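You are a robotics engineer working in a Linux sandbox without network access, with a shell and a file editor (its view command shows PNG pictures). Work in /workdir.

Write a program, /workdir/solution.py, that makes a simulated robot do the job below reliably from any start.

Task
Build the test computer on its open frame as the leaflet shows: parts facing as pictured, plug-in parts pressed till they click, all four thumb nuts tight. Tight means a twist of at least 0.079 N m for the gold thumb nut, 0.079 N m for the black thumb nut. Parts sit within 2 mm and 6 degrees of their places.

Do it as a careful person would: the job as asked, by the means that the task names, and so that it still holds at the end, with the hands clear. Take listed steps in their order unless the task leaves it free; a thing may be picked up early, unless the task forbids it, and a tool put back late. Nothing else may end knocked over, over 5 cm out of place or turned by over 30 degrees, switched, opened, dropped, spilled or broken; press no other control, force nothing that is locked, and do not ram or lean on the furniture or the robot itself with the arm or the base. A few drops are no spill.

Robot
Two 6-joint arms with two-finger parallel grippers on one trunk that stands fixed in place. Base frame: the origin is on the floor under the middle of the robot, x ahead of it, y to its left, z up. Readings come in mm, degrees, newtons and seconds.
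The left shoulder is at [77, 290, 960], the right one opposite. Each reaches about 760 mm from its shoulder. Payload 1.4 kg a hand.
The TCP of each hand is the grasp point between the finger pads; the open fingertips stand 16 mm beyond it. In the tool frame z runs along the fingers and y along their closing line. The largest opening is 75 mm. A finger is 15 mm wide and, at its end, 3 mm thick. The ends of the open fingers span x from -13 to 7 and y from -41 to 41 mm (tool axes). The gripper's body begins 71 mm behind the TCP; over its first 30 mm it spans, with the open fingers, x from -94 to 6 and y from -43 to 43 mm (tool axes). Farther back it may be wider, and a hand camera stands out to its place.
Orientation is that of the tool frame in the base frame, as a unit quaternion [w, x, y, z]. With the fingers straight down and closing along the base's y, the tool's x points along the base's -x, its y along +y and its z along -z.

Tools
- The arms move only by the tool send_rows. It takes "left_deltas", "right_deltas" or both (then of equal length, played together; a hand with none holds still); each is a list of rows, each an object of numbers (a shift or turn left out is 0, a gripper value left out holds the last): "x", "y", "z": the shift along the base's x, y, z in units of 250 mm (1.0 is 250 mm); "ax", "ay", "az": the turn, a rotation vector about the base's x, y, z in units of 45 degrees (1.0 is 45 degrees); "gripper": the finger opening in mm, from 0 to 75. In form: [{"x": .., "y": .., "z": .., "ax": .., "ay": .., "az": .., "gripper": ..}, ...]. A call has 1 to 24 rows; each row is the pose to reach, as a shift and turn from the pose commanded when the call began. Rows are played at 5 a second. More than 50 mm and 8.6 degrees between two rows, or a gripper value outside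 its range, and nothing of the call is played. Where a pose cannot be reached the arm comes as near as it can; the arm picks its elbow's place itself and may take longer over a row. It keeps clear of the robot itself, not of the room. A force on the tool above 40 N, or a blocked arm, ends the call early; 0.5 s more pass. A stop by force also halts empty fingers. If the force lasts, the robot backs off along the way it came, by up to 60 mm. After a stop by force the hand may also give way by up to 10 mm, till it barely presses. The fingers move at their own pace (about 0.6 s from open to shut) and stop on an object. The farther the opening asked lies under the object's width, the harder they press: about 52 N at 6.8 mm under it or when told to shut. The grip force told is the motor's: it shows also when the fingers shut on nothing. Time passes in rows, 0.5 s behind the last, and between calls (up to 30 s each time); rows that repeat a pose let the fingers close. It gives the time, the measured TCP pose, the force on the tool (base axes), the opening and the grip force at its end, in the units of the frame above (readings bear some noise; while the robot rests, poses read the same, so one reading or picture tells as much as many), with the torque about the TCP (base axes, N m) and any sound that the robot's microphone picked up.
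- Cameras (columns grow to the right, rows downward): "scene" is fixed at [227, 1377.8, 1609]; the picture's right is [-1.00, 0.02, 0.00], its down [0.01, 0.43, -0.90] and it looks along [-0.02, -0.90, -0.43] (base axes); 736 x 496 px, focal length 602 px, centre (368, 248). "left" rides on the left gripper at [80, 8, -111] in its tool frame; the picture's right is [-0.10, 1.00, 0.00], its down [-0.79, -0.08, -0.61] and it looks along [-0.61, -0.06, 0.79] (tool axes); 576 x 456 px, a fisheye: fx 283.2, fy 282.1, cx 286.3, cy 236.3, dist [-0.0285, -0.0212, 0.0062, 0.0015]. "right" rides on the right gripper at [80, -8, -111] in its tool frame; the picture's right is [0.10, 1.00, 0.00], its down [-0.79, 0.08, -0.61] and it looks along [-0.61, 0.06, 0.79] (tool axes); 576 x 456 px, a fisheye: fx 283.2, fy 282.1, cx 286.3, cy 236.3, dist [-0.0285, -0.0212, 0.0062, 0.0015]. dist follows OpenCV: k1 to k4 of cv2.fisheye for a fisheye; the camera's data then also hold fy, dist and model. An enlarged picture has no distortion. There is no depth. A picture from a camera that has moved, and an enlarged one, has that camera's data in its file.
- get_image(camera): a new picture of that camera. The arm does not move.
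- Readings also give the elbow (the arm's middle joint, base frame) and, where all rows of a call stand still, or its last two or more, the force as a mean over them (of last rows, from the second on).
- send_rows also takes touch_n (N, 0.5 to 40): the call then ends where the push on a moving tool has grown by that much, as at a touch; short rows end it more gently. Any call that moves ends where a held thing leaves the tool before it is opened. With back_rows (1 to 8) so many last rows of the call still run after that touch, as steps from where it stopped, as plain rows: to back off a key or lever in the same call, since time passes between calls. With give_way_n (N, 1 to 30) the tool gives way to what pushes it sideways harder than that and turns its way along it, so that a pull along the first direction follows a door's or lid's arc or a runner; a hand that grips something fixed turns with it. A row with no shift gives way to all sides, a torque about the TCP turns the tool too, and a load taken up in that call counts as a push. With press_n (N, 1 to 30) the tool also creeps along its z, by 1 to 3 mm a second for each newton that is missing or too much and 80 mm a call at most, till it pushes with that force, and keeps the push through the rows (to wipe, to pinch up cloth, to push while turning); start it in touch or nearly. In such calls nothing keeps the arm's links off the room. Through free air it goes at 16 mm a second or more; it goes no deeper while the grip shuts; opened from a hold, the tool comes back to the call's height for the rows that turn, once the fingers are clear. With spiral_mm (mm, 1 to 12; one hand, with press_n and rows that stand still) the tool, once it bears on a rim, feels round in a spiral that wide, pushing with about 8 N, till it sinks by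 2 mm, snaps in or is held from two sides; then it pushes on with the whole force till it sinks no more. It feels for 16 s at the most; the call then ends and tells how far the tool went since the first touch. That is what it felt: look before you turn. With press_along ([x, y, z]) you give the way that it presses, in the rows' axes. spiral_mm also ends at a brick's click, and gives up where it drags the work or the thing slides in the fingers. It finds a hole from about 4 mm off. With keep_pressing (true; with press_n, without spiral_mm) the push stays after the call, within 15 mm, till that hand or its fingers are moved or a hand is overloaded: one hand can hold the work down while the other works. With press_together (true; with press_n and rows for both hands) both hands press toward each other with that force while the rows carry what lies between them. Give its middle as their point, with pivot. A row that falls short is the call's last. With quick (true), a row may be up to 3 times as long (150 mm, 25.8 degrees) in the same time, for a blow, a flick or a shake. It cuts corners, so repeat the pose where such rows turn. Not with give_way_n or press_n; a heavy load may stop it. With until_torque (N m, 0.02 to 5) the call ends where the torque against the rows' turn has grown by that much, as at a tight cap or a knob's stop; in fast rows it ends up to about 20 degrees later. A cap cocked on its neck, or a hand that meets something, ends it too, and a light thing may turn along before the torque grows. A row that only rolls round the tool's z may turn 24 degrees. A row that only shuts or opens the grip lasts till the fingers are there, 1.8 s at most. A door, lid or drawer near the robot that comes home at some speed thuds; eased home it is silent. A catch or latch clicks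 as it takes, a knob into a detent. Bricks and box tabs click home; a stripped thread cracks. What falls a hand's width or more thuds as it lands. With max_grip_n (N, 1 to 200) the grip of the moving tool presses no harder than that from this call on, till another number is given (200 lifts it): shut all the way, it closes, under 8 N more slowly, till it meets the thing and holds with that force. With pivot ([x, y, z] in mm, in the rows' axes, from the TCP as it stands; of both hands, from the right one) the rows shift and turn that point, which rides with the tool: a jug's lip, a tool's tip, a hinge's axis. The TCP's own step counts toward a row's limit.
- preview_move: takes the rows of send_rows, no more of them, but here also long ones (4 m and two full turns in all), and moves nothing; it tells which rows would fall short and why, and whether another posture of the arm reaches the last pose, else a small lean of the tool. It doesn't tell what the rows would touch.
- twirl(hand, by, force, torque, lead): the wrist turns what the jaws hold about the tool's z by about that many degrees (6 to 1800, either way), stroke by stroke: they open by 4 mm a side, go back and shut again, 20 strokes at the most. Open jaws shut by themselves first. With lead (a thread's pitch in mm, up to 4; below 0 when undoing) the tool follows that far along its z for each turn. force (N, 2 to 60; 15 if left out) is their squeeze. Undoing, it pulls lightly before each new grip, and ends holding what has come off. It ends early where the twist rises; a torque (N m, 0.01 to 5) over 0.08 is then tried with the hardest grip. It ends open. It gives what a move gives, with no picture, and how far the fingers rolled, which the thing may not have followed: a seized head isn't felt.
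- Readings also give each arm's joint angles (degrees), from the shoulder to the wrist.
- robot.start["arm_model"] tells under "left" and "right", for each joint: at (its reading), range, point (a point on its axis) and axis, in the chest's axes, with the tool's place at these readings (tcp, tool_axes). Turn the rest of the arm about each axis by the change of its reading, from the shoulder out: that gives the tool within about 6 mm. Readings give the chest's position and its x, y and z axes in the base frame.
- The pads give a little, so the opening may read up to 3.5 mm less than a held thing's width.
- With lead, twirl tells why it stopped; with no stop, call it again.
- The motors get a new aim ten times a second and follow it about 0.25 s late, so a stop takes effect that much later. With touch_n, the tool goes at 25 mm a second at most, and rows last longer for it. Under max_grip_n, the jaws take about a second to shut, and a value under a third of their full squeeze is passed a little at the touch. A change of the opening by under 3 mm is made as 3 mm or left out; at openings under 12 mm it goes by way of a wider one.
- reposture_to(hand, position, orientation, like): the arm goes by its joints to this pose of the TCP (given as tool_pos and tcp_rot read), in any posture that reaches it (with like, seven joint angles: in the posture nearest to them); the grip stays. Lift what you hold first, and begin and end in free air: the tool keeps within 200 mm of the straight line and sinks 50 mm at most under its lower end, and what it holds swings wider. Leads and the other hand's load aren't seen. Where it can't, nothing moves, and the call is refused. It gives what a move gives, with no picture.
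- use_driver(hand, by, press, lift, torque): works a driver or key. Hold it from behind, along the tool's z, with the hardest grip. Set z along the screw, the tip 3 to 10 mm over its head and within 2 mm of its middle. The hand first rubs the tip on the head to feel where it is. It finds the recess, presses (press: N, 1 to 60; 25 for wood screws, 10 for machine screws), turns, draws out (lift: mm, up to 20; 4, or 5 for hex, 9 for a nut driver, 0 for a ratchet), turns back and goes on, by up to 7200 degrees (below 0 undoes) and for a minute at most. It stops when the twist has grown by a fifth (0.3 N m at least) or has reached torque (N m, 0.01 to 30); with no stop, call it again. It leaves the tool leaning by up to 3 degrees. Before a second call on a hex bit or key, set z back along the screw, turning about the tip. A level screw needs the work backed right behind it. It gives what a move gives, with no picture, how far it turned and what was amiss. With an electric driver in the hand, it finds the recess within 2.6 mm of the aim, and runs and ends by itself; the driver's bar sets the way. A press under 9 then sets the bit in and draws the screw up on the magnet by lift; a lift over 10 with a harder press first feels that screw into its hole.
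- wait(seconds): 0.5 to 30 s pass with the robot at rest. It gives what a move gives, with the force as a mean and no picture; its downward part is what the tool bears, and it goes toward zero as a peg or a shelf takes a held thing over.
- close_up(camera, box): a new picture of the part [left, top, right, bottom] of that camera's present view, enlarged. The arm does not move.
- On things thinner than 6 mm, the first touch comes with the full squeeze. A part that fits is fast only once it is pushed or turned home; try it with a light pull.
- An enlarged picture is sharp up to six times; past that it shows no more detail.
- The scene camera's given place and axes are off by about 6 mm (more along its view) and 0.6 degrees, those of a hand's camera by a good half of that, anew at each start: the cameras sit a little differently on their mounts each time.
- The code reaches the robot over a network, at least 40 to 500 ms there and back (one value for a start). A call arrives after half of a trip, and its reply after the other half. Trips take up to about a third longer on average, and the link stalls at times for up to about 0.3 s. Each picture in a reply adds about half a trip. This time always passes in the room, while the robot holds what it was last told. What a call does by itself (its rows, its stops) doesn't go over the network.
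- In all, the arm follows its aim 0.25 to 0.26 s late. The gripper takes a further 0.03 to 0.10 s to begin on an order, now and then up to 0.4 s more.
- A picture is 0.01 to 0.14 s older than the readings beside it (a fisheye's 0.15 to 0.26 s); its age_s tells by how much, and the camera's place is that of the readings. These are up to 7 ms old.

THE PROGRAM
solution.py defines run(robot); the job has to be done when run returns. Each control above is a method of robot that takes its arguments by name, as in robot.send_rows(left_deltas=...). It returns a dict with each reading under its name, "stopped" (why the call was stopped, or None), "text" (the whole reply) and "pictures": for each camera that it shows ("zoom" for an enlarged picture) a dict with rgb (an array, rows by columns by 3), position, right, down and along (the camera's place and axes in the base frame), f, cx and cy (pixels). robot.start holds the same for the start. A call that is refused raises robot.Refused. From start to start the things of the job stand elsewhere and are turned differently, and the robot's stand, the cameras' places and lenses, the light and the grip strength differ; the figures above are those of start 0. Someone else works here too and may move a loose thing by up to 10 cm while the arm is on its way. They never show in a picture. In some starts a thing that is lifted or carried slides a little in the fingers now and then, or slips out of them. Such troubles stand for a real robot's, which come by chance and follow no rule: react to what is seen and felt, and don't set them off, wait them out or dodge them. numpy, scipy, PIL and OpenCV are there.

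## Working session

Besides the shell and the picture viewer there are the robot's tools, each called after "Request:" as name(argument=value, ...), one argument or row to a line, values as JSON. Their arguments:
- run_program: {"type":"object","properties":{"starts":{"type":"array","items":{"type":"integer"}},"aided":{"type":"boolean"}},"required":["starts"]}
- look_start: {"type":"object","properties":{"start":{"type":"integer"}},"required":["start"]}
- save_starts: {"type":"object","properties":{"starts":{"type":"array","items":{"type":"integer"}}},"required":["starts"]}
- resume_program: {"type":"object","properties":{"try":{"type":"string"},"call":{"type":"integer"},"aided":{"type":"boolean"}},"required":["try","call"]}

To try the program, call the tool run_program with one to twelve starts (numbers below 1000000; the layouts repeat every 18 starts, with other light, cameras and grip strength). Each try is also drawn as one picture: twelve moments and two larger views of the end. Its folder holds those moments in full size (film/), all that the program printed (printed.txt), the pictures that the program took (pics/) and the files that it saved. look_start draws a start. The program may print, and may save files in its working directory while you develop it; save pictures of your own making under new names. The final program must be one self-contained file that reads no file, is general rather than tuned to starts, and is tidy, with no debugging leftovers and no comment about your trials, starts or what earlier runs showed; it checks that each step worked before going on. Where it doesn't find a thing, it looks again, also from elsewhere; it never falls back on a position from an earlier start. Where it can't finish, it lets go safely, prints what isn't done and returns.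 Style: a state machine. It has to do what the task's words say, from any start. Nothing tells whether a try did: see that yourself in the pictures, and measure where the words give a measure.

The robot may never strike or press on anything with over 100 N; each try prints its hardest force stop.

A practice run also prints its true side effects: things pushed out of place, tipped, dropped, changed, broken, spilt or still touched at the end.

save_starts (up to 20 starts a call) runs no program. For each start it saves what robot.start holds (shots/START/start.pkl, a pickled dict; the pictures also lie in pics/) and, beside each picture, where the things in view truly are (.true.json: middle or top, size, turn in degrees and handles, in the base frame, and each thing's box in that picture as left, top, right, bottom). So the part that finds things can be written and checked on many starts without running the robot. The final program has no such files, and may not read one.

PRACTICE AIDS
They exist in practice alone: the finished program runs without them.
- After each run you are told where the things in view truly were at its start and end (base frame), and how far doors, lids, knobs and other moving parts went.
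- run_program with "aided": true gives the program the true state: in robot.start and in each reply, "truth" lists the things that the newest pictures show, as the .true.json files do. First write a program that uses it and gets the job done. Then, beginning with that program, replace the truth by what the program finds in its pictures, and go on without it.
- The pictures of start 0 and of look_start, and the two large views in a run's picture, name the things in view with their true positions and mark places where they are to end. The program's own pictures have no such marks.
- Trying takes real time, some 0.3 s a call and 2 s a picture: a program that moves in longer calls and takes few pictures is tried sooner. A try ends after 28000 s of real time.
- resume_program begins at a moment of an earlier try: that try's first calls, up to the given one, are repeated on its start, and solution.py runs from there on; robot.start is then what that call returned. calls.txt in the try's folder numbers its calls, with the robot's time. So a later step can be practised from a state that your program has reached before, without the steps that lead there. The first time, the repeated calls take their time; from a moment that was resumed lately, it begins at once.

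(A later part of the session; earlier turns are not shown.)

View /tmp/a.png

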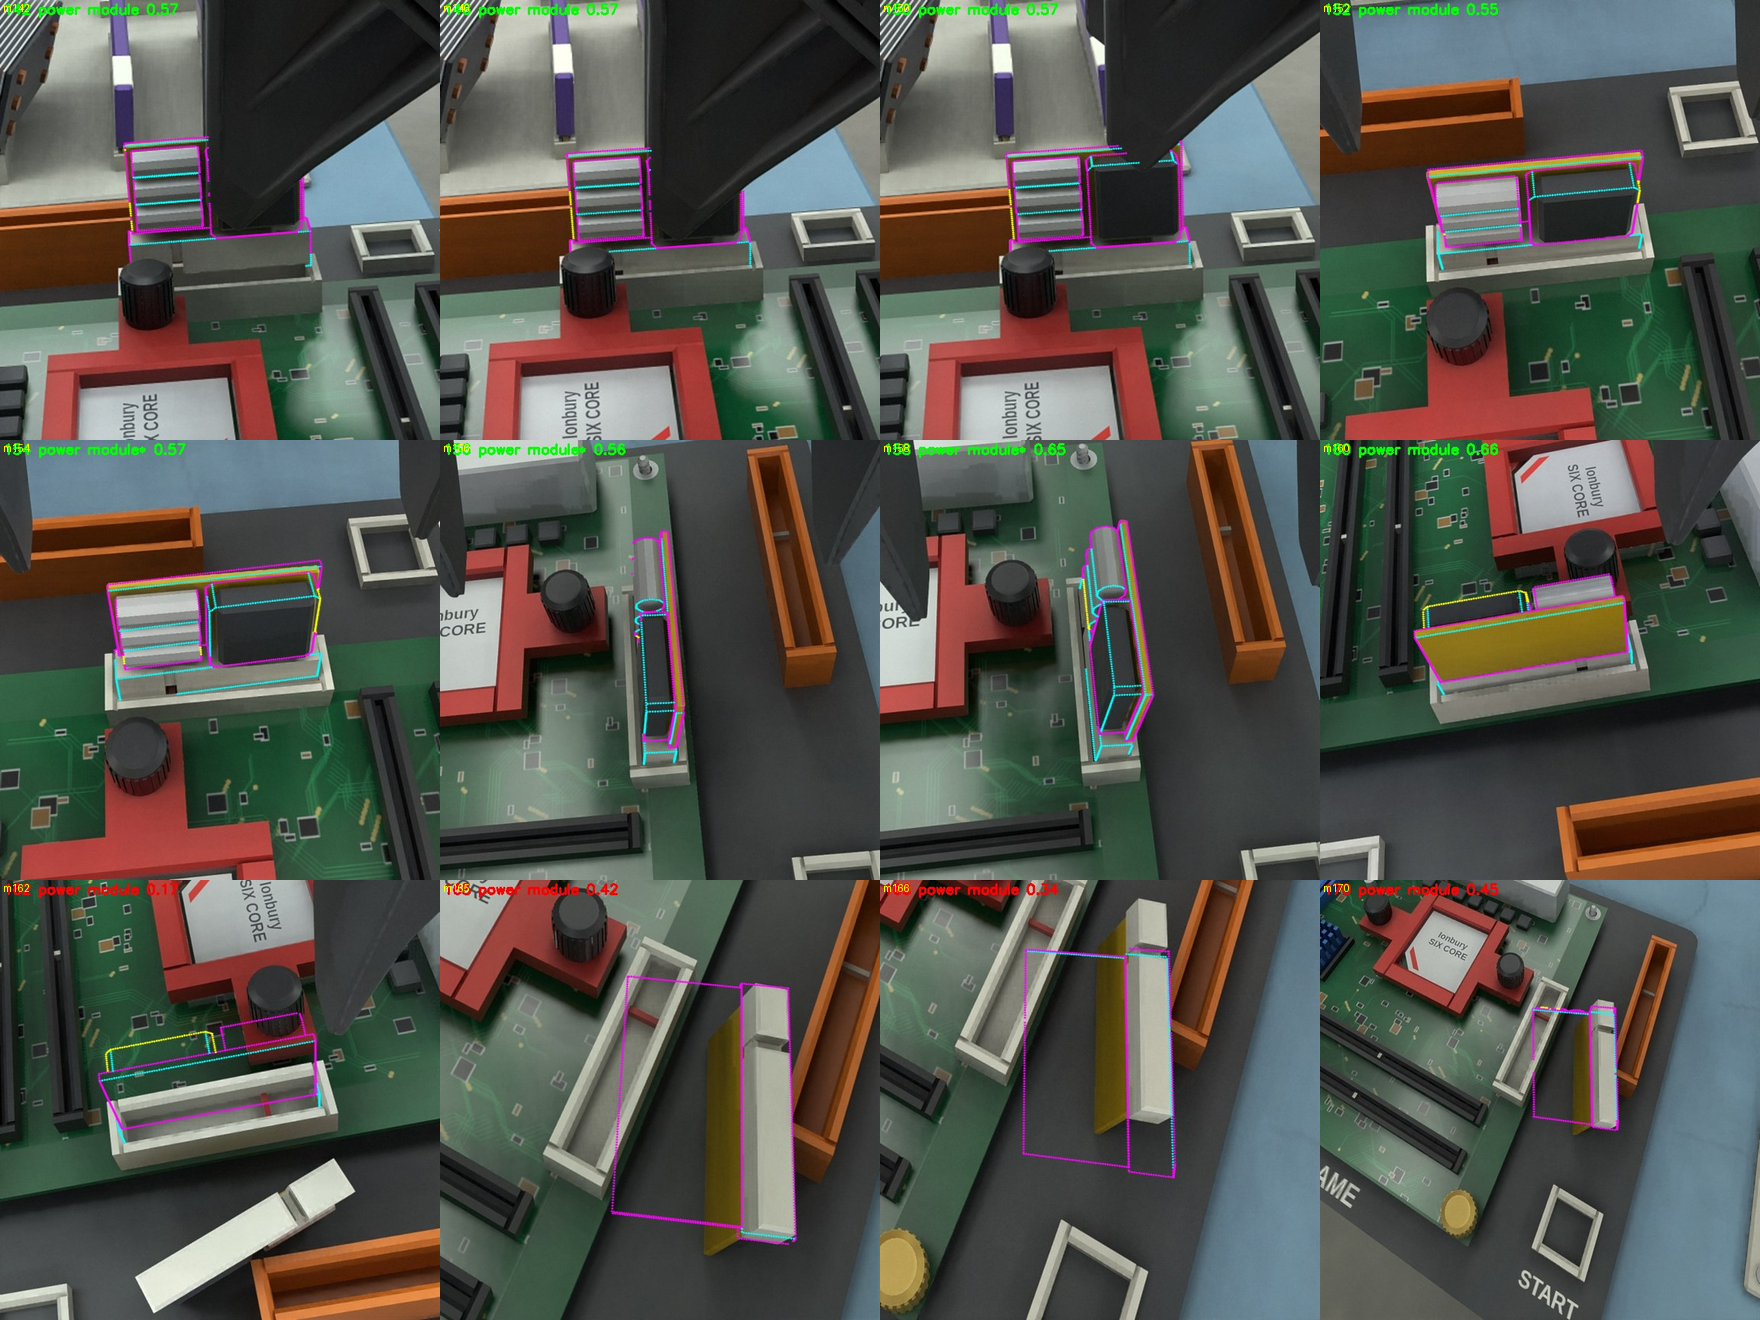

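```bash
cd /workdir; cat src/f_arm.py; cat src/b_kin.py | sed -n 1,77p
```

```text
# ---------------------------------------------------------------------- arms

class Trouble(Exception):
    """A step did not go as it should."""


class Arm:
    """One arm. Poses given to it are true ones: it allows for calibration, friction, load and soft joints."""

    STIFFNESS = np.array([80.0, 80.0, 80.0, 10.0, 10.0, 10.0]) * 1000 * np.pi / 180
    LAG = np.array([0.25, 0.75, 0.6, 0.55, 0.45, 0.33])
    RUN_UP = np.array([0.35, 0.8, 0.8, 0.8, 0.7, 0.7])
    PACE = np.array([0.2, 0.12, 0.12, 0.16, 0.2, 1.0])

    def __init__(self, robot, side, belief):
        self.robot, self.side, self.chain = robot, side, Chain(side)
        self.posture, self.clicks = Posture(np.zeros(6), np.zeros(6)), 0
        self.note(robot.start)
        self.aim = self.posture.q.copy()
        self.lens = View(robot.start["pictures"][side])
        self.calibration = Calibration(self.chain, inverse(self.chain.tool(self.aim)) @ self.lens.read, belief)
        self.leads = np.array([-self.LAG, self.LAG])
        self.resting = self.chain.joints(pose((350, 430 * self.chain.mirror, 1000), hand_axes(10 * self.chain.mirror, 8)))
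        self.goal, self.load, self.gain, self.oriented, self.watching = self.aim.copy(), None, np.ones(3), False, False

    @property
    def tool(self):
        return self.calibration.tool(self.posture)

    @property
    def eye(self):
        return self.calibration.eye(self.posture)

    def note(self, reply):
        w, x, y, z = reply[self.side + "_tcp_rot"]
        self.posture.q = self.chain.joints(pose(reply[self.side + "_tool_pos"], Rotation.from_quat((x, y, z, w)).as_matrix()))
        self.opening, self.force = reply[self.side + "_gripper_width"], np.array(reply[self.side + "_ft_force"])
        self.moment = np.array(reply[self.side + "_moment"])
        self.reply, self.heard = reply, " ".join(line for line in reply["text"].splitlines() if line.startswith("heard"))
        self.clicks += "click" in self.heard or "snap" in self.heard

    def picture(self, box=None):
        if box is None:
            picture = self.robot.get_image(camera=self.side)["pictures"][self.side]
        else:
            picture = self.robot.close_up(camera=self.side, box=[float(edge) for edge in box])["pictures"]["zoom"]
        view = View(picture, gain=self.gain)
        self.posture.q = self.chain.joints(view.read @ inverse(self.calibration.mount))
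        self.calibration.wander(1.0)
        view.eye = self.eye
        return view

    def yielding(self, q, force, point):
        """Degrees that the joints give way to a force at a point in the tool frame."""
        points, hinges, tool = self.chain.links(q)
        return (np.cross(apply(tool, point) - points, force) * hinges).sum(1) / self.STIFFNESS

    def command(self, q, way):
        """The joint command under which the arm stops at q when it comes from a given side."""
        aim = q + self.leads.mean(0) + way * (self.leads[1] - self.leads[0]) / 2
        if self.load is not None:
            aim = aim + self.yielding(q, UP * self.load.kind.weight, apply(self.load.local, self.load.kind.centre))
        return aim

    def play(self, aims, opening=None, **options):
        """Sends joint commands as rows."""
        aims = [np.clip(aim, np.maximum(JOINT_LOW, (-180, -180, 16, -180, -180, -180)) + 0.1, JOINT_HIGH - 0.1) for aim in aims]
        longest = np.array([46.0, 8.2]) * (3 if options.get("quick") else 1)
        tools = [self.chain.tool(aim) for aim in (self.aim, *aims)]
        counts = [math.floor((gap(a, b) / longest).max()) + 1 for a, b in zip(tools, tools[1:])]
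        aims = [aim for a, b, count in zip([self.aim, *aims], aims, counts) for aim in np.linspace(a, b, count + 1)[1:]]
        while aims:
            part, aims, start = aims[:24], aims[24:], self.chain.tool(self.aim)
            steps = [np.r_[(tool[:3, 3] - start[:3, 3]) / 250, turn_of(tool[:3, :3] @ start[:3, :3].T) / 45]
                     for tool in map(self.chain.tool, part)]
            rows = [dict(zip(("x", "y", "z", "ax", "ay", "az"), map(float, step))) for step in steps]
            if opening is not None:
                rows[0]["gripper"] = opening
            self.note(self.robot.send_rows(**{self.side + "_deltas": rows}, **options))
            self.calibration.wander(np.abs(part[-1] - self.aim).max())
            for aim in part:
                self.posture.trend = np.clip(self.posture.trend + (aim - self.aim) / self.LAG, -1, 1)
                self.aim = aim
            if self.reply["stopped"] or "out of reach" in self.reply["text"]:
                reason = self.reply["stopped"] or "out of reach"
                self.relax()
                raise Trouble(f"the {self.side} arm was stopped: {reason}")

    def relax(self):
        """Makes the present pose the commanded one."""
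        self.aim, self.goal = self.posture.q.copy(), self.posture.q.copy()
        tool = self.chain.tool(self.aim)
        x, y, z, w = Rotation.from_matrix(tool[:3, :3]).as_quat()
        self.note(self.robot.reposture_to(hand=self.side, position=tool[:3, 3].tolist(), orientation=[w, x, y, z]))

    def timed(self, aims, speed):
        """Rows along a string of commands that start and end gently. speed: millimetres a row at the most."""
        aims = np.array([self.aim, *aims])
        shares = np.linspace(0, 1, 9)[1:, None]
        fine = np.vstack([aims[:1], *(a + shares * (b - a) for a, b in zip(aims, aims[1:]))])
        tools = [self.chain.tool(q) for q in fine]
        steps = np.c_[[gap(a, b) for a, b in zip(tools, tools[1:])], np.abs(np.diff(fine, axis=0))]
        limits = np.r_[speed, min(7.5, speed / 3), np.maximum(speed * self.PACE, 1.5)]
        clock = np.cumsum(np.r_[0.0, (steps / limits).max(1) + 1e-9])
        count = math.ceil(clock[-1]) + 2
        pace = np.minimum(np.minimum(np.arange(1, count + 1), np.arange(count, 0, -1)), 3.0)
        pace = np.full(count, 1.0) if count < 5 else pace
        while clock[-1] * pace.max() / pace.sum() > 1.0:
            pace = np.insert(pace, len(pace) // 2, pace.max())
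        moments = np.cumsum(pace) / pace.sum() * clock[-1]
        rows = np.stack([np.interp(moments, clock, joint) for joint in fine.T], 1)
        return [*rows, rows[-1]]

    def commands(self, path):
        """Commands for a string of joint positions, each leading in the direction in which the joint moves."""
        aims, way, last = [], self.posture.trend, self.goal
        for q in path:
            way = np.clip(way + (q - last) / 0.1, -1, 1)
            aims.append(self.command(q, way))
            last = q
        return aims

    def follow(self, path, speed=40.0):
        rows = self.timed(self.commands(path), speed)
        self.play(rows + rows[-1:] * 2 * (speed > 20))
        self.goal = path[-1]

    def line(self, start, end):
        """Joint positions along the straight way between two poses."""
        count = math.ceil(max(gap(start, end)) / 8) + 1
        path = [self.calibration.exact(blend(start, end, share)) for share in np.linspace(0, 1, count + 1)[1:]]
        return [within_range(q) for q in path]

    def slide(self, tool, speed=12.0):
        self.follow(self.line(self.tool, tool), speed)

    def approach(self, tool, back):
        """Comes to a pose from a little way back, with every joint running up from a known side."""
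        start = within_range(self.calibration.exact(shifted(tool, back)))
        step = self.calibration.exact(tool) - start
        way = np.where(np.abs(step) > 0.15, np.sign(step), (1, 1, 1, 1, 1, self.chain.mirror))
        q = self.calibration.exact(tool, way)
        behind = q - way * np.maximum(np.abs(step), self.RUN_UP)
        first, second, last = self.command(behind, -way), self.command(behind, way), self.command(q, way)
        count = max(4, math.ceil(norm(back) / 6))
        rows = self.timed([first], 15.0) + [second + (last - second) * share for share in np.linspace(0, 1, count + 1)]
        self.play([*rows, last])
        self.goal = q
        if (self.tool - tool)[:3, 3] @ unit(back) < 2.5:
            self.learn_leads(q, (way > 0).astype(int))

    def learn_leads(self, q, side):
        effect = self.chain.jacobian(q) * np.repeat((1.0, 2.5), 3)[:, None]
        miss = np.clip(np.linalg.solve(effect.T @ effect + 0.8 * np.eye(6), effect.T @ effect @ (q - self.posture.q)), -1, 1)
        self.leads[side, np.arange(6)] += 0.5 * miss
        self.leads[1 - side, np.arange(6)] += 0.2 * miss
        self.leads = np.clip(self.leads, [-2.4 * self.LAG, 0 * self.LAG], [0 * self.LAG, 2.4 * self.LAG])

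    def strength(self, q, point):
        """The hardest downward push at a point in the tool frame that the soft joints allow."""
        far, wide = gap(self.chain.tool(q), self.chain.tool(q + self.yielding(q, -20.0 * UP, point)))
        return 20.0 * min(112.0 / far, 18.5 / wide)

    def push(self, tool, force, point, rows=5):
        """Aims at a pose and leans toward it with a force that acts at a point in the tool frame."""
        q = self.calibration.exact(tool)
        aim = self.command(q, np.zeros(6)) + self.yielding(q, force, point)
        far, wide = gap(self.chain.tool(self.aim), self.chain.tool(aim))
        rows = max(rows, math.ceil(max(far / 30, wide / 5)))
        self.play([self.aim + (aim - self.aim) * share for share in (*np.linspace(0, 1, rows + 1)[1:], 1.0)])
        self.goal = self.posture.q.copy()

    def lean_on(self, way, point):
        """Carries a push on to the hardest that the robot's own pressing gives, and lets it off."""
        q = self.posture.q
        creep = apply(self.chain.tool(q + self.yielding(q, way, point)) - self.chain.tool(q), point)
        self.play([self.aim] * 10, press_n=min(34.0 * unit(creep) @ way, 30.0), press_along=unit(creep).tolist())
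        trace("leant", self.force, self.heard)
        self.relax()

    def haul(self, path, force, point):
        """Moves along joint positions against a force."""
        forces = np.broadcast_to(force, (len(path), 3))
        aims = [aim + self.yielding(q, load, point) for aim, q, load in zip(self.commands(path), path, forces)]
        self.play(self.timed(aims, 6.0))
        self.goal = self.posture.q.copy()

    def stir(self, tool, radius, force, point):
        """Presses down at a pose while going round it in ever smaller circles."""
        angles = np.radians(np.arange(0, 22 * 50, 50))
        ways = np.c_[np.cos(angles), np.sin(angles), 0 * angles]
        sizes = np.linspace(1.0, 0.25, len(ways))
        path = [self.calibration.exact(shifted(tool, radius * size * way)) for size, way in zip(sizes, ways)]
        forces = [force * (0.25 * size * np.cross(UP, way) - UP) for size, way in zip(sizes, ways)]
        aims = [aim + self.yielding(q, load, point) for aim, q, load in zip(self.commands(path), path, forces)]
        q = self.calibration.exact(tool)
        self.play([*aims, *[self.command(q, np.zeros(6)) + self.yielding(q, -force * UP, point)] * 2])
        self.goal = self.posture.q.copy()

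    def spin(self, tool, angle, step, force=np.zeros(3), middle=None, opening=None):
        """Turns the hand from a pose about a vertical axis, by so many degrees a row, after setting the fingers."""
        count, middle = math.ceil(abs(angle) / step), tool[:3, 3] if middle is None else middle
        shares = np.r_[0.5, np.arange(1.5, count + 1), count + 1] / (count + 1)
        path = [self.calibration.exact(turned_about(tool, middle, rz(angle * share))) for share in shares]
        aims = [aim + self.yielding(q, force, np.zeros(3)) for aim, q in zip(self.commands(path), path)]
        self.play([self.aim] * (opening is not None) + [*aims, aims[-1]], opening, quick=step > 7)
        self.goal = path[-1]

    def grip(self, opening):
        self.note(self.robot.send_rows(**{self.side + "_deltas": [{"gripper": float(np.clip(opening, 0, 75))}] * 2}))


def within_range(q):
    """The nearest joint position that the arm can take. An overstretched one is drawn in without turning the hand."""
    short = max(21.0 - q[2], 0.0)
    back = min(short, 7.2) / 2
    return np.clip(q + (0, -back, short, back - short, 0, 0), JOINT_LOW, JOINT_HIGH)

# ---------------------------------------------------------------- kinematics

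JOINT_LOW = np.array([-100.0, -88.0, 2.0, -88.0, 12.0, -118.0])
JOINT_HIGH = np.array([100.0, 118.0, 165.0, 88.0, 168.0, 118.0])
UPPER_ARM = 264.0
FOREARM = np.array([245.0, 0.0, 60.0])
WRIST_LINK = 74.0
WRIST_TO_TCP = np.array([44.0, 0.0, 166.3])
FLANGE = np.array([[0.0, 0.0, 1.0], [0.0, 1.0, 0.0], [-1.0, 0.0, 0.0]])


class Chain:
    """Forward and inverse kinematics of one arm."""

    def __init__(self, side):
        self.mirror = 1.0 if side == "left" else -1.0
        self.base = np.array([60.0, 300.0 * self.mirror, 960.0])

    def links(self, q):
        """Points and axes of the six joints, and the tool's pose."""
        m = self.mirror
        swing = rz(-m * q[0])
        shoulder = self.base + swing[:, 0] * 20.0
        elbow = shoulder + swing @ ry(q[1])[:, 2] * UPPER_ARM
        knuckle = elbow + swing @ ry(q[1] + q[2] - 90) @ FOREARM
        link = swing @ ry(q[1] + q[2] + q[3] - 90)
        wrist = knuckle + link[:, 0] * WRIST_LINK
        axes = link @ rz(m * (q[4] - 90)) @ rx(-m * q[5]) @ FLANGE
        points = np.array([self.base, shoulder, elbow, knuckle, wrist, wrist])
        side = swing[:, 1]
        hinges = np.array([-m * UP, side, side, side, m * link[:, 2], -m * axes[:, 2]])
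        return points, hinges, pose(wrist + axes @ WRIST_TO_TCP, axes)

    def tool(self, q):
        return self.links(q)[2]

    def jacobian(self, q):
        """Shift (mm) and turn (degrees) of the tool for one degree at each joint."""
        points, hinges, tool = self.links(q)
        return np.vstack([np.radians(np.cross(hinges, tool[:3, 3] - points)).T, hinges.T])

    def joints(self, tools):
        """Joint angles for one or many tool poses, with the elbow up. Too far a pose gives an overstretched elbow."""
        m = self.mirror
        axes = tools[..., :3, :3]
        wrist = tools[..., :3, 3] - axes @ WRIST_TO_TCP - self.base
        azimuth = np.arctan2(wrist[..., 1], wrist[..., 0])
        cos, sin = np.cos(azimuth)[..., None], np.sin(azimuth)[..., None]
        rows = axes @ FLANGE.T
        forward, side = cos * rows[..., 0, :] + sin * rows[..., 1, :], cos * rows[..., 1, :] - sin * rows[..., 0, :]
        pitch = np.arctan2(-rows[..., 2, 0], forward[..., 0])
        bend = np.arcsin(np.clip(side[..., 0], -1, 1))
        roll = np.arctan2(-side[..., 2], side[..., 1])
        ahead = np.hypot(wrist[..., 0], wrist[..., 1]) - 20.0 - WRIST_LINK * np.cos(pitch)
        above = wrist[..., 2] + WRIST_LINK * np.sin(pitch)
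        reach, fore = np.hypot(ahead, above), math.hypot(FOREARM[0], FOREARM[2])
        inner = np.arccos(np.clip((UPPER_ARM ** 2 + reach ** 2 - fore ** 2) / (2 * UPPER_ARM * reach), -1, 1))
        crook = np.arccos(np.clip((reach ** 2 - UPPER_ARM ** 2 - fore ** 2) / (2 * UPPER_ARM * fore), -1, 1))
        second = np.arctan2(ahead, above) - inner
        third = crook + math.atan2(FOREARM[2], FOREARM[0]) - np.maximum(reach / (UPPER_ARM + fore) - 1, 0)
        fourth = wrap(pitch + np.pi / 2 - second - third, 2 * np.pi)
        return np.degrees(np.stack([-m * azimuth, second, third, fourth, np.pi / 2 + m * bend, -m * roll], -1))

    def motors(self, tools, q):
        """The middles of the housings that stand out round the wrist, for one or many tool poses and their joint angles."""
        azimuth, pitch = np.radians(-self.mirror * q[..., 0]), np.radians(q[..., 1:4].sum(-1) - 90)
        level = np.stack([np.cos(azimuth), np.sin(azimuth), 0 * azimuth], -1)
        cos, sin = np.cos(pitch)[..., None], np.sin(pitch)[..., None]
        along, outward = cos * level - sin * UP, sin * level + cos * UP
        wrist = tools[..., :3, 3] - tools[..., :3, :3] @ WRIST_TO_TCP
        return np.stack([wrist + 52.0 * outward, wrist + 88.0 * outward, wrist - WRIST_LINK * along], -2)


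def leeway(q):
    """Degrees left before a joint ends or the elbow is stretched; negative where out of reach."""
    return np.minimum(np.minimum(q - JOINT_LOW, JOINT_HIGH - q).min(-1), (q[..., 2] - 19.0) / 2)
```

```bash
cd /workdir; sed -n 1,270p src/h_plan.py
```

```text
# ------------------------------------------------------------------ clearance

def sheet(corners, step):
    """Points spread over a quadrilateral."""
    a, b, c, d = np.array(corners, float)
    rows = np.linspace(0, 1, math.ceil(max(norm(d - a), norm(c - b)) / step) + 1)
    ends = [(a + share * (d - a), b + share * (c - b)) for share in rows]
    return np.vstack([np.linspace(first, last, math.ceil(norm(last - first) / step) + 1) for first, last in ends])


def skin(solid, step):
    """Points spread over the sides of a solid."""
    under, over = np.split(solid.corners, 2)
    sides = [(under[k - 1], under[k], over[k], over[k - 1]) for k in range(len(under))]
    points = np.vstack([sheet(side, step) for side in sides + ([under, over] if len(under) == 4 else [])])
    return points[spaced(points, range(len(points)), step / 2, len(points))]


class Glove:
    """Points on a shut hand, with the way each moves as it opens and the extra margin that it needs."""

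    def __init__(self):
        groups = []
        for side in (1, -1):
            for k, (first, second) in enumerate(zip(FINGER_LEVELS, FINGER_LEVELS[1:])):
                for face in (2, 3):
                    corners = [(x, side * ring[face], ring[0]) for ring, xs in ((first, (first[1], 6.6)), (second, (6.6, second[1])))
                               for x in xs]
                    groups.append((sheet(corners, 5.0 + 5 * k), side, k * (face - 2)))
            groups.append((sheet([(x, side * 25, z) for x, z in ((-94, -52), (7, -52), (7, -66), (-94, -66))], 14), side, 2))
        groups += [(skin(solid, 20.0), 0, 3) for solid in hand_body()]
        self.points = np.vstack([points for points, _, _ in groups])
        self.sides = np.concatenate([np.full(len(points), side) for points, side, _ in groups])
        self.extras = np.concatenate([np.full(len(points), extra) for points, _, extra in groups])
        self.few = np.unique(np.r_[ConvexHull(self.points + np.outer(self.sides, (0, 15, 0))).vertices])
        self.basis = np.c_[self.points, np.ones(len(self.points)), self.sides / 2].T.astype(np.float32)

    def at(self, tools, openings, chosen=slice(None)):
        frames = np.concatenate([tools[:, :3], tools[:, :3, 1:2] * openings[:, None, None]], 2, dtype=np.float32)
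        basis = self.basis[:, chosen]
        return (frames.reshape(-1, 5) @ basis).reshape(len(tools), 3, basis.shape[1]).swapaxes(1, 2)


GLOVE = Glove()


class Relief:
    """The heights of a scene on a millimetre grid, widened by growing margins."""

    CORNER, SIZE = np.array([150, -750]), np.array([850, 1500])
    WIDER, HIGHER = (1, 3, 5, 8, 12, 17), np.array([0.6, 1.0, 1.2, 4.0, 8.0, 12.0])
    GAPS = np.array([2.7, 4.7, 6.7])

    def __init__(self, things, base=None):
        self.plain = np.full(self.SIZE, BENCH_TOP - 200, np.float32) if base is None else base.plain.copy()
        for shape, frame in things:
            for solid in shape.solids:
                self.stamp(solid, frame)

    def maps(self):
        maps, heights = [], self.plain
        for step in range(1, self.WIDER[-1] + 1):
            heights = cv2.dilate(heights, cv2.getStructuringElement(cv2.MORPH_RECT if step % 2 else cv2.MORPH_CROSS, (3, 3)))
            if step in self.WIDER:
                maps.append(heights + np.float32(self.HIGHER[len(maps)]))
        return np.stack(maps)

    def stamp(self, solid, frame):
        corners = apply(frame, solid.corners)[:, :2] - self.CORNER
        low, high = (np.clip(limit, 0, self.SIZE).astype(int) for limit in (corners.min(0), corners.max(0) + 2))
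        normals = solid.normals @ frame[:3, :3].T
        offsets = solid.offsets + normals @ frame[:3, 3] + 0.5 * np.hypot(normals[:, 0], normals[:, 1])
        x, y = (np.arange(a, b) + corner for a, b, corner in zip(low, high, self.CORNER))
        rise = np.where(np.abs(normals[:, 2]) < 1e-5, 1e-5, normals[:, 2])
        bounds = (offsets - np.multiply.outer(x, normals[:, 0])[:, None] - np.multiply.outer(y, normals[:, 1])) / rise
        top, bottom = bounds[..., rise > 0].min(-1), bounds[..., rise < 0].max(-1)
        patch = self.plain[low[0]:high[0], low[1]:high[1]]
        np.maximum(patch, np.where(top >= bottom, top, -np.inf), out=patch)

    @classmethod
    def cells(cls, points):
        x, y = (np.clip(points[..., k] + float(0.5 - cls.CORNER[k]), 0, float(cls.SIZE[k] - 1)).astype(np.int32) for k in (0, 1))
        return x * int(cls.SIZE[1]) + y

    def spaces(self, low, high):
        """For each cell, the distance to the nearest one whose height over the bench lies outside a range."""
        inside = (self.plain > BENCH_TOP + low) & (self.plain < BENCH_TOP + high)
        return cv2.distanceTransform(inside.astype(np.uint8), cv2.DIST_L2, 5)

    def heights(self, points):
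        return self.plain.take(self.cells(points))

    def draped(self, kind, frames, ray):
        """Poses lowered onto the ground, by way of a ray, and tipped until they lie."""
        frames, every = frames.copy(), np.arange(len(frames))
        for k, step in enumerate(np.r_[np.geomspace(9.0, 0.6, 18), 0.0]):
            points = placed(frames, kind.skin)
            depth = self.maps[1].take(self.cells(points)) - self.HIGHER[1] - points[..., 2]
            centres = placed(frames, kind.centre[None])[:, 0]
            hinges = unit(np.cross(UP, centres - points[every, depth.argmax(1)]))
            frames[:, :3, :3] = Rotation.from_rotvec(step * hinges, degrees=True).as_matrix() @ frames[:, :3, :3]
            frames[:, :3, 3] = centres - frames[:, :3, :3] @ kind.centre + np.outer(depth.max(1), ray / ray[2] if k < 12 else UP)
        return frames

    def clear(self, points, margins):
        layers = np.minimum(margins, len(self.WIDER) - 1).astype(np.int32) * self.plain.size
        return (points[..., 2] >= self.maps.take(self.cells(points) + layers)).all(-1)

    def under(self, motors):
        """Whether it stays below the wrist's housings."""
        points = motors[..., None, :] + np.array([(16, 0, -23), (-16, 0, -23), (0, 16, -23), (0, -16, -23)])
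        return (points[..., 2] >= self.maps[-1].take(self.cells(points))).all((-1, -2))

    def room(self, tools, widths, grades=3):
        """For each hand pose, the widest of the finger gaps that is clear from above; -1 for none."""
        room, left = np.full(len(tools), -1), np.arange(len(tools))
        for grade, finger_gap in enumerate(self.GAPS[:grades]):
            for chosen in (GLOVE.few, slice(None)):
                fits = [self.clear(GLOVE.at(tools[part], np.minimum(widths[part] + 2 * finger_gap, 75), chosen),
                                   GLOVE.extras[chosen] + grade) for part in np.array_split(left, len(left) // 300 + 1)]
                left = left[np.concatenate(fits)]
            room[left] = grade
        return room


# --------------------------------------------------------------------- grasps

STAND_OFF = 55.0
SHUT_TIPS = oblong((-5.9, 6.6), (-2.8, 2.8), TIP)


def backed(distance):
    """The step of a hand back along its fingers."""
    return pose((0, 0, -distance))


class Grasps:
    """Tool poses in a thing's own frame, with the widths that the fingers meet, a cost and the widest finger gap for each."""

    def __init__(self, frames, widths, costs, rooms=None):
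        self.frames, self.widths, self.costs = np.array(frames), np.array(widths, float), np.array(costs, float)
        self.rooms = np.full(len(self.costs), 2) if rooms is None else np.array(rooms)

    def some(self, chosen):
        return Grasps(self.frames[chosen], self.widths[chosen], self.costs[chosen], self.rooms[chosen])


def grasps_at(pinch, kind):
    """Frame, width and cost of the ways to put the pads on two faces."""
    face, half = pinch.face, pinch.size / 2
    pad = np.array([(x, z) for z in np.arange(0.5, 27, 1.0) for x in np.arange(6.1, -5.9 - 0.87 * z, -1.0)])
    anchors = [np.zeros(2)] + [sign * half * axis * 0.7 for axis in np.eye(2)[half > 26] for sign in (1, -1)]
    for anchor, angle in itertools.product(anchors, np.radians(np.arange(0, 360, 15))):
        way = np.array([math.sin(angle), -math.cos(angle)])
        behind = (half + np.sign(way) * anchor) / (np.abs(way) + 1e-9)
        entry = int(behind[1] <= behind[0])
        for bite, flip in itertools.product(pinch.bites, (1, -1)):
            axes = np.c_[np.cross(flip * pinch.across, way @ face), flip * pinch.across, way @ face]
            tip = anchor + way * ((bite - 6.3 * abs(way[1 - entry])) / abs(way[entry]) - behind[entry])
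            touching = tip + np.outer(pad[:, 0], face @ axes[:, 0]) - np.outer(pad[:, 1], way)
            touching = touching[(np.abs(touching) <= half).all(1)]
            if bite < pinch.size[entry] + 3 and len(touching) >= 30:
                arm = norm(face @ (kind.centre - pinch.middle) - touching.mean(0))
                cost = (36 + 0.12 * arm * min(kind.weight, 4.0) + 0.25 * arm) / math.sqrt(min(len(touching), 300)) - 2.0
                yield pose(pinch.middle + (tip - TIP * way) @ face, axes), pinch.width, cost


def own_rooms(shape, frames, widths):
    """For each grasp, the widest of the finger gaps with which the hand slips over a shape; -1 for none."""
    rooms = np.full(len(frames), -1)
    for grade, finger_gap in enumerate(Relief.GAPS):
        good = np.flatnonzero(rooms == grade - 1)
        for back in (0, 12, 26, 45):
            points = GLOVE.at(frames[good] @ backed(back), np.minimum(widths[good] + 2 * finger_gap, 75))
            owner, spot = np.nonzero(((points > shape.low - 8) & (points < shape.high + 8)).all(-1))
            touch = [shape.distance(points[owner[part], spot[part]]) < 0.4 + 2.0 * GLOVE.extras[spot[part]]
                     for part in np.array_split(np.arange(len(owner)), len(owner) // 5000 + 1)]
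            good = np.delete(good, owner[np.concatenate(touch)])
        rooms[good] = grade
    return rooms


@functools.lru_cache(maxsize=None)
def grasps_of(kind):
    """The grasps that the hand can slip over the thing along its fingers."""
    grasps = Grasps(*zip(*(grasp for pinch in kind.pinches for grasp in grasps_at(pinch, kind))))
    grasps.rooms = own_rooms(kind.shape, grasps.frames, grasps.widths)
    return grasps.some(grasps.rooms >= 0)


def one_grasp(kind, frame, width):
    return Grasps([frame], [width], [0.0], np.maximum(own_rooms(kind.shape, frame[None], np.array([width])), 0))


def hands_apart(first, second):
    """Whether two hands keep clear of each other, for all pairs out of two sets of grasps."""
    grid, corner, step = hand_field()
    result = np.zeros((len(first.frames), len(second.frames)), bool)
    points = GLOVE.at(second.frames, second.widths + 14, slice(None, None, 3))
    for k, (frame, width) in enumerate(zip(first.frames, first.widths)):
        local = apply(inverse(frame), points)
        local[..., 1] = np.abs(local[..., 1]) - (width / 2 + 7) * (local[..., 2] > -66)
        cells = np.clip(np.rint((local - corner) / step), 0, np.array(grid.shape) - 1).astype(int)
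        result[k] = (grid[tuple(np.moveaxis(cells, -1, 0))] > 7.0 + 3.0 * GLOVE.extras[::3]).all(1)
    return result


@functools.lru_cache(maxsize=None)
def hand_field():
    """Distances from a shut hand on a grid."""
    corner, step = np.array([-140.0, -60.0, -240.0]), 4.0
    cells = np.stack(np.meshgrid(np.arange(72), np.arange(40), np.arange(76), indexing="ij"), -1)
    shape = hand_shape(0.0)
    return np.array([shape.distance(corner + step * layer.reshape(-1, 3)) for layer in cells]).reshape(72, 40, 76), corner, step


# ---------------------------------------------------------------------- routes

SHALLOWER = np.array([0.0, 1.5, 3.0])


class Move:
    """What to do next with a thing: the arm, its grasp, the thing's pose and the opening to come or go with."""

    def __init__(self, action, arm, grasp, width, place, opening, cost, shift=None):
        self.action, self.arm, self.grasp, self.width = action, arm, grasp, width
        self.place, self.opening, self.cost, self.shift = place, opening, cost, shift


def towed(thing, point, shift, steps=6):
    """The poses of a thing on the bench while one of its points is moved along."""
    frames, frame, gyration = [], thing.pose, 0.57 * thing.shape.radius
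    for k in range(steps):
        arm = (point + k * shift / steps - apply(frame, thing.kind.centre)) * (1, 1, 0)
        swing = math.degrees(np.cross(arm, shift / steps)[2] / (arm @ arm + gyration ** 2))
        frame = shifted(turned_about(frame, point + k * shift / steps, rz(swing)), shift / steps)
        frames.append(frame)
    return np.array(frames)


class Planner:
    """Finds the cheapest way to bring a thing to a goal, regrasping it on the bench or in the air where needed."""

    REGRASP, HANDOVER = 12.0, 10.0

    def __init__(self, scene):
        self.scene, self.arms = scene, scene.arms

    def reach_costs(self, arm, tools, relief):
        """How awkward tool poses are for an arm; infinite where it can't take them."""
        q = arm.calibration.roughly(tools)
        room = leeway(q)
        wrist, camera = np.moveaxis(placed(tools, np.array([-WRIST_TO_TCP, (95.0, 0.0, -120.0)])), -2, 0)
        good = (room > 1.0) & (wrist[:, 0] > 170) & (camera[:, 0] > 200)
        good[good] = relief.under(arm.chain.motors(tools[good], q[good]))
        return np.where(good, 16.0 / (np.maximum(room, 0) + 2.0) + (np.maximum(60.0 - q[..., 2], 0) / 14) ** 2, np.inf)

    def standing_costs(self, grasps, places, relief, upright=1.0, care=1.0, steep=0.4):
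        """Cost and finger room for each place, arm and grasp, for a thing that is taken or left from above."""
        tools = places[:, None] @ grasps.frames
        costs = np.full((len(places), 2, len(grasps.frames)), np.inf)
        where = np.nonzero(tools[..., 2, 2] < -steep)
        tools = tools[where]
        above = tools.copy()
        above[:, 2, 3] += 25.0
        spare = np.array([arm.calibration.leeway(above) for arm in self.arms])
        reach = np.where(spare > -2, [self.reach_costs(arm, tools, relief) for arm in self.arms] + 0.4 * np.maximum(4 - spare, 0), np.inf)
```

```bash
cd /workdir; sed -n 271,529p src/h_plan.py
```

```text
        room = np.full(len(tools), -1)
        useful = np.isfinite(reach).any(0)
        room[useful] = np.minimum(relief.room(tools[useful], grasps.widths[where[1]][useful]), grasps.rooms[where[1]][useful])
        tilt = np.degrees(np.arccos(-np.maximum(tools[:, 2, 2], -1)))
        costs[where[0], :, where[1]] = (care * reach + np.array([2.5, 0.8, 0.0, np.inf])[room] + upright * (tilt / 35) ** 2
                                        + (upright - 1) * (tilt / 35) ** 4).T
        rooms = np.zeros((len(places), len(grasps.frames)), int)
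        rooms[where] = room
        return costs, rooms

    def taking_costs(self, grasps, places, relief, whole):
        """The same for a hand that comes and goes along its fingers. whole: the scene with the thing itself."""
        costs, rooms = self.standing_costs(grasps, places, relief, steep=0.12)
        place, index = np.nonzero(np.isfinite(costs).any(1))
        tools = places[place] @ grasps.frames[index] @ backed(STAND_OFF)
        free = whole.room(tools, grasps.widths[index] + 2 * Relief.GAPS[rooms[place, index]], 1) >= 0
        costs[place, :, index] += np.where([free & (arm.calibration.leeway(tools) > 0) for arm in self.arms], 0.0, np.inf).T
        return costs, rooms

    def free_spots(self, relief, radius, banned=None):
        """Bare places on the mat and the trays with room for a thing: some near each arm and some near both."""
        heights = relief.plain if banned is None else np.maximum(relief.plain, banned.plain)
        space = sum(cv2.distanceTransform((np.abs(heights - floor) < 1.0).astype(np.uint8), cv2.DIST_L2, 5)[::10, ::10]
                    for floor in (BENCH_TOP, BENCH_TOP + 4.0))
        inland = relief.spaces(-1.0, np.inf)[::10, ::10]
        cells = np.argwhere((space > radius + 10) & (inland > radius + 24))
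        points = np.c_[cells * 10 + Relief.CORNER, heights[::10, ::10][tuple(cells.T)]]
        distances = [np.linalg.norm(points[:, :2] - arm.chain.base[:2], axis=1) for arm in self.arms]
        roominess = (3.0 * np.minimum(space - radius, 35) + 1.5 * np.minimum(inland - radius, 90))[tuple(cells.T)]
        chosen = [spaced(points, np.argsort(1.5 * np.abs(distance - 380) - roominess + 0.25 * np.abs(points[:, 1])), 60.0, count)
                  for distance, count in zip([*distances, np.maximum(*distances)], (4, 4, 3))]
        return points[np.unique(np.concatenate(chosen)).astype(int)]

    def bench_places(self, kind, relief, rests, banned=None):
        spots = self.free_spots(relief, 0.8 * kind.shape.radius, banned)
        return np.array([pose(spot, rz(yaw)) @ rest for spot in spots for rest in rests for yaw in range(0, 360, 45)]).reshape(-1, 4, 4)

    def air_places(self, kind):
        count = 400
        random = np.random.default_rng(1)
        places = np.tile(np.eye(4), (count, 1, 1))
        places[:, :3, :3] = Rotation.random(count, random_state=1).as_matrix()
        middles = random.uniform((370, -50, 935), (470, 50, 965), (count, 3))
        places[:, :3, 3] = middles - places[:, :3, :3] @ kind.shape.middle
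        return places

    def air_costs(self, grasps, places, relief):
        """Cost for each place, arm and grasp of holding a thing in the air with the hand on its own side."""
        tools = places[:, None] @ grasps.frames
        costs = np.full((len(places), 2, len(grasps.frames)), np.inf)
        for k, arm in enumerate(self.arms):
            where = np.nonzero((tools[..., 2, 2] < -0.15) & (arm.chain.mirror * tools[..., 1, 2] < -0.1))
            costs[where[0], k, where[1]] = self.reach_costs(arm, tools[where], relief) + 1.0 + tools[where][:, 2, 2] + np.where(
                arm.calibration.leeway(tools[where] @ backed(STAND_OFF)) > 3, 0, np.inf)
        return costs

    def plan(self, thing, goal, shunned=()):
        """The next move for a thing on the bench or in a hand, or None."""
        grasps = grasps_of(thing.kind)
        if thing.hand is None:
            start, rooms = self.taking_costs(grasps, self.scene.grounded(thing)[None], self.scene.relief(thing), self.scene.relief())
            start = start[0] + grasps.costs + self.penalties(grasps, shunned)
        else:
            held = [one_grasp(thing.kind, inverse(thing.local) @ backed(back), thing.width) for back in SHALLOWER]
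            grasps = Grasps(*(np.concatenate([getattr(each, field) for each in (*held, grasps)]) for field in vars(grasps)))
            grasps.costs[:len(held)] = np.inf
            start = np.full((2, len(grasps.frames)), np.inf)
            start[self.arms.index(thing.hand), :len(held)] = SHALLOWER ** 2
        if not np.isfinite(start).any():
            return None
        stations = [("deliver", *goal.options(self, thing, grasps))]
        ahead = {"deliver": stations[0][2]}
        if (start + ahead["deliver"].min(0, initial=np.inf)).min() > start.min() + goal.good_enough:
            stations += self.detours(thing, grasps, start, ahead, shunned)
        totals = [ahead[action] + start for action, *_ in stations]
        choice = int(np.argmin([total.min(initial=np.inf) for total in totals]))
        if not np.isfinite(totals[choice]).any():
            return None
        action, places, _, leaving = stations[choice]
        place, side, index = np.unravel_index(totals[choice].argmin(), totals[choice].shape)
        cost, width = totals[choice].min(), grasps.widths[index]
        if thing.hand is None:
            return Move("pick", self.arms[side], grasps.frames[index], width, thing.pose, width + 2 * Relief.GAPS[rooms[0, index]], cost)
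        if action == "hand_over":
            index = leaving[place, side, index]
            width = grasps.widths[index]
            return Move(action, self.arms[1 - side], grasps.frames[index], width, places[place], width + 16, cost)
        return Move(action, self.arms[side], grasps.frames[index], width, places[place], width + 2 * Relief.GAPS[leaving[place, index]], cost)

    def penalties(self, grasps, shunned):
        """Makes grasps dearer that are like ones that have failed."""
        result = np.zeros((2, len(grasps.frames)))
        for arm, frame in shunned:
            near = np.linalg.norm(grasps.frames[:, :3, 3] - frame[:3, 3], axis=1) < 12
            result[self.arms.index(arm)] += 3.0 * (near & (np.einsum("kij,ij->k", grasps.frames[:, :3, :3], frame[:3, :3]) > 2.9))
        return result

    def detours(self, thing, grasps, start, ahead, shunned):
        """Adds the costs to the goal by way of the bench and of the other hand."""
        kind, relief = thing.kind, self.scene.relief(thing)
        taking = grasps.costs + self.penalties(grasps, shunned)
        firm, leaning = kind.stands
        spots = self.bench_places(kind, relief, firm + leaning)
        standing, rooms = self.taking_costs(grasps, spots, relief, relief)
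        after = np.arange(len(spots)).reshape(-1, len(firm + leaning), 8)
        after[:, len(firm):] = after[:, :1]
        meetings = self.air_places(kind)
        holding = self.air_costs(grasps, meetings, relief) if kind.shape.radius > 25 else np.zeros((0, 2, len(grasps.frames)))
        partners = np.zeros(holding.shape, int)
        apart = hands_apart(grasps, grasps) if len(holding) else None
        value = ahead["deliver"].min(0, initial=np.inf)
        for _ in range(4):
            ahead["put_down"] = standing + (standing + taking + value).min((1, 2), keepdims=True)[after.ravel()] + self.REGRASP
            ahead["hand_over"] = np.full(holding.shape, np.inf)
            for place, side in itertools.product(range(len(holding)), (0, 1)):
                onward = holding[place, 1 - side] + taking[1 - side] + value[1 - side]
                givers, takers = np.flatnonzero(np.isfinite(holding[place, side])), np.flatnonzero(np.isfinite(onward))
                if len(givers) and len(takers):
                    pairs = np.where(apart[np.ix_(givers, takers)], onward[takers], np.inf)
                    ahead["hand_over"][place, side, givers] = holding[place, side, givers] + pairs.min(1) + self.HANDOVER
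                    partners[place, side, givers] = takers[pairs.argmin(1)]
            value = np.min([costs.min(0, initial=np.inf) for costs in ahead.values()], axis=0)
            if np.isfinite(start + value).any():
                break
        return [("put_down", spots, standing, rooms), ("hand_over", meetings, holding, partners)]

    def prod(self, thing, attempt):
        """The arm, the tool's pose on a standing part and the opening for pressing on its top."""
        size, crown = np.ptp(thing.shape.corners, axis=0)[:2], thing.kind.crown
        along, across = np.eye(3)[np.argsort(-size)]
        tips, touches = SHUT_TIPS, []
        tilts = [np.eye(3), *(turn(axis * angle) for axis in (along, across) for angle in range(-40, 41, 10) if angle)]
        for tilt, closing in itertools.product(tilts, (along, -along, across, -across)):
            axes = tilt @ np.c_[np.cross(closing, -UP), closing, -UP]
            touching = tips[tips @ axes[2] < (tips @ axes[2]).min() + 0.1]
            spread = size.max() > 40 and abs(axes[:, 1] @ along) > 0.999
            wobble = (size.min() < 20 < size.max() / 2) * (12.5 - np.ptp(touching @ axes.T @ across)) * (0.2 + 0.1 * norm(crown[:2]))
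            touches.append((pose(crown - axes @ touching.mean(0), axes), 0.35 * size.max() * spread, wobble))
        touches = Grasps(*zip(*touches))
        costs = self.standing_costs(touches, raised(thing.pose, 5.0)[None], self.scene.relief(), 3.0)[0][0] + touches.costs
        if not np.isfinite(costs).any():
            raise Trouble(f"the top of the {thing.name} is out of reach")
        for side, index in np.argwhere(np.isfinite(costs)):
            arm, frame = self.arms[side], touches.frames[index]
            strength = arm.strength(arm.calibration.exact(thing.pose @ frame), apply(inverse(frame), crown))
            costs[side, index] += max(36.0 + 4 * attempt - strength, 0.0) * (0.3 + 0.3 * attempt)
        side, index = np.unravel_index(costs.argmin(), costs.shape)
        return self.arms[side], touches.frames[index], touches.widths[index]

    def vantage(self, arm, thing):
        """The way to a pose from which an idle hand's camera sees a held part from the side, or None."""
        holder, mount, lens, relief = thing.hand, arm.calibration.mount, arm.lens, self.scene.relief()
        foot = apply(thing.pose, (*thing.shape.middle[:2], thing.shape.low[2] + 10.0))
        hands = [hand_axes(yaw, pitch) for yaw in range(-150, 151, 15) for pitch in (-5, 10, 25)]
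        tools = np.array([pose(foot - axes @ apply(mount, (0, 0, far)), axes) for axes in hands for far in (240, 290, 340)])
        eyes, points = tools @ mount, GLOVE.at(tools, np.full(len(tools), 75.0))
        costs = self.reach_costs(arm, tools, relief) + np.linalg.norm(eyes[:, :3, 3] - foot, axis=1) / 100
        costs -= 8 * np.abs(eyes[:, :3, 2] @ holder.tool[:3, 1])
        apart = (placed(tools, -WRIST_TO_TCP[None])[:, 0, 1] - apply(holder.tool, -WRIST_TO_TCP)[1]) * arm.chain.mirror
        costs[(apart < 115) | (eyes[:, 0, 3] < 230) | ~relief.clear(points, np.full(points.shape[1], 5))] = np.inf
        rated = []
        for k in np.argsort(costs)[:min(np.isfinite(costs).sum(), 30)]:
            if min(hand_shape(75.0).distance(apply(inverse(raised(holder.tool, up)), points[k, ::2])).min() for up in (-25, 25, 75)) > 20:
                lens.eye = eyes[k]
                rated.append((costs[k] - 8 * self.scene.exposure(lens, thing), k))
        for _, k in sorted(rated)[:3]:
            with contextlib.suppress(Trouble):
                return self.way(arm, arm.calibration.exact(tools[k]))

    # ---- drawing the frame nearer

    def berth(self):
        """Where the frame is handiest: between the trays, near the bench's edge, toward the left arm."""
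        bench, frame = self.scene.bench.pose, self.scene.computer.pose
        square = rz(wrap(heading(bench) - heading(frame), 90)) @ frame[:3, :3]
        reach = np.abs(self.scene.computer.kind.shape.corners @ (bench[:3, :3].T @ square).T).max(0)
        x = max(BENCH_X[0] + reach[0] + 6.0, apply(inverse(bench), (430, 0, 0))[0])
        right, left = RACK_AT[1] + 120 + reach[1], -104 - reach[1]
        return pose(apply(bench, (x, max(left - 18.0, (left + right) / 2), 0)), square)

    @staticmethod
    def remoteness(frame, berth):
        away = (frame - berth)[:2, 3]
        return math.hypot(away[0], 0.6 * away[1]) + 1.2 * max(gap(frame, berth)[1] - 3.0, 0.0)

    def lane(self, berth, margin):
        """A block over the ground that the frame covers on its way."""
        corners = np.vstack([apply(frame, self.scene.computer.kind.shape.corners) for frame in (self.scene.computer.pose, berth)])
        corners = np.vstack([corners[:, :2] + margin * rz(angle)[:2, 0] for angle in range(0, 360, 45)])
        return Shape([prism(corners[ConvexHull(corners).vertices], (BENCH_TOP - 10, BENCH_TOP + 200), None, sharp=False)])

    def reserved(self):
        """The strip beside the rack, if a flat fan is yet to be tipped up there."""
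        strip = Shape([box((-130, 130), (-250, -100), (0, 100), None, pose(RACK_AT), sharp=False)])
        return [(strip, self.scene.bench.pose) for fan in self.scene.named("fan") if fan.local is not None and lean(fan.pose) > 60]

    def pull(self, berth):
        """The pull at a stud that brings the frame nearest to its berth, or None."""
        computer, relief = self.scene.computer, self.scene.relief(self.scene.computer)
        rim = sheet([(-103, -123, 0), (103, -123, 0), (103, 123, 0), (-103, 123, 0)], 4.0)
        feet = oblong((-94, 94), (-112, 112), 0)
        grasps = grasps_of(computer.kind)
        standing, _ = self.standing_costs(grasps, computer.pose[None], self.scene.relief())

        def distance(frame):
            return self.remoteness(frame, berth)

        pulls = []
        for stud, length, angle in itertools.product(STUDS, (15, 25, 35, 50, 65), range(0, 360, 15)):
            shift = length * rz(angle)[:, 0]
            frames = towed(computer, apply(computer.pose, (*stud, 0)), shift)
            if (distance(frames[-1]) < distance(computer.pose) - 6 and relief.heights(placed(frames[1:], rim)).max() < BENCH_TOP + 1
                    and relief.heights(placed(frames, feet)).min() > BENCH_TOP - 1):
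                own = np.linalg.norm(grasps.frames[:, :2, 3] - stud, axis=1) < 40
                ends = np.array([shifted(tool, shift) for tool in computer.pose @ grasps.frames])
                costs = standing[0] + grasps.costs + [np.where(own, self.reach_costs(arm, ends, relief), np.inf) for arm in self.arms]
                side, k = np.unravel_index(costs.argmin(), costs.shape)
                cost = distance(frames[-1]) + costs.min()
                pulls.append(Move("draw", self.arms[side], grasps.frames[k], grasps.widths[k], frames[-1], 22.0, cost, shift))
        return min((move for move in pulls if np.isfinite(move.cost)), key=lambda move: move.cost, default=None)

    # ---- ways through the air

    def lifted(self, arm, q, height, aside):
        """Joint positions on the way up to a height, as far as the joints allow, and out from beside the other hand."""
        tool = arm.calibration.tool(Posture(q, np.zeros(6)))
        near = gap(tool, self.arms[arm is self.arms[0]].tool)[0] < 220
        shift = np.array([0.0, near * aside * arm.chain.mirror, max(height - tool[2, 3], 0.0)])
        return [q] if norm(shift) < 2 else [q, *arm.line(tool, shifted(tool, shift))]

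    def passes(self, arm, first, last, relief):
        """Whether the hand and its load get from one posture to another with room to spare."""
        count = math.ceil(np.abs(last - first).max() / 1.5) + 1
        path = np.linspace(first, last, count + 1)
        tools = np.array([arm.calibration.tool(Posture(q, np.zeros(6))) for q in path])
        points = GLOVE.at(tools, np.full(len(tools), arm.opening))
        if arm.load is not None:
            points = np.concatenate([points, placed(tools @ arm.load.local, arm.load.kind.skin)], axis=1)
        if not (relief.clear(points, np.full(points.shape[1], 5)) & relief.under(arm.chain.motors(tools, path))).all():
            return False
        other = self.arms[arm is self.arms[0]]
        obstacles = [(hand_shape(75.0), other.tool)] + ([(other.load.shape, other.load.pose)] if other.load else [])
        for shape, frame in obstacles:
            local = apply(inverse(frame), points[:, ::2].reshape(-1, 3))
            local = local[np.linalg.norm(local - shape.middle, axis=1) < shape.radius + 12]
            if len(local) and shape.distance(local).min() < 6.0:
                return False
        return True

    def way(self, arm, q):
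        """Joint positions that lead to q: up, across and down."""
        relief = self.scene.relief()
        for aside, height in itertools.product((0, 60, 130), BENCH_TOP + np.r_[40:160:20, 160:330:35]):
            rise, fall = self.lifted(arm, arm.goal, height, aside), self.lifted(arm, q, height, aside)
            for between in ([], [arm.resting]):
                stops = [rise[-1], *between, fall[-1]]
                if (not between or height > BENCH_TOP + 220) and all(self.passes(arm, a, b, relief) for a, b in zip(stops, stops[1:])):
                    return rise[1:] + between + fall[::-1]
        raise Trouble(f"no free way for the {arm.side} arm")
```

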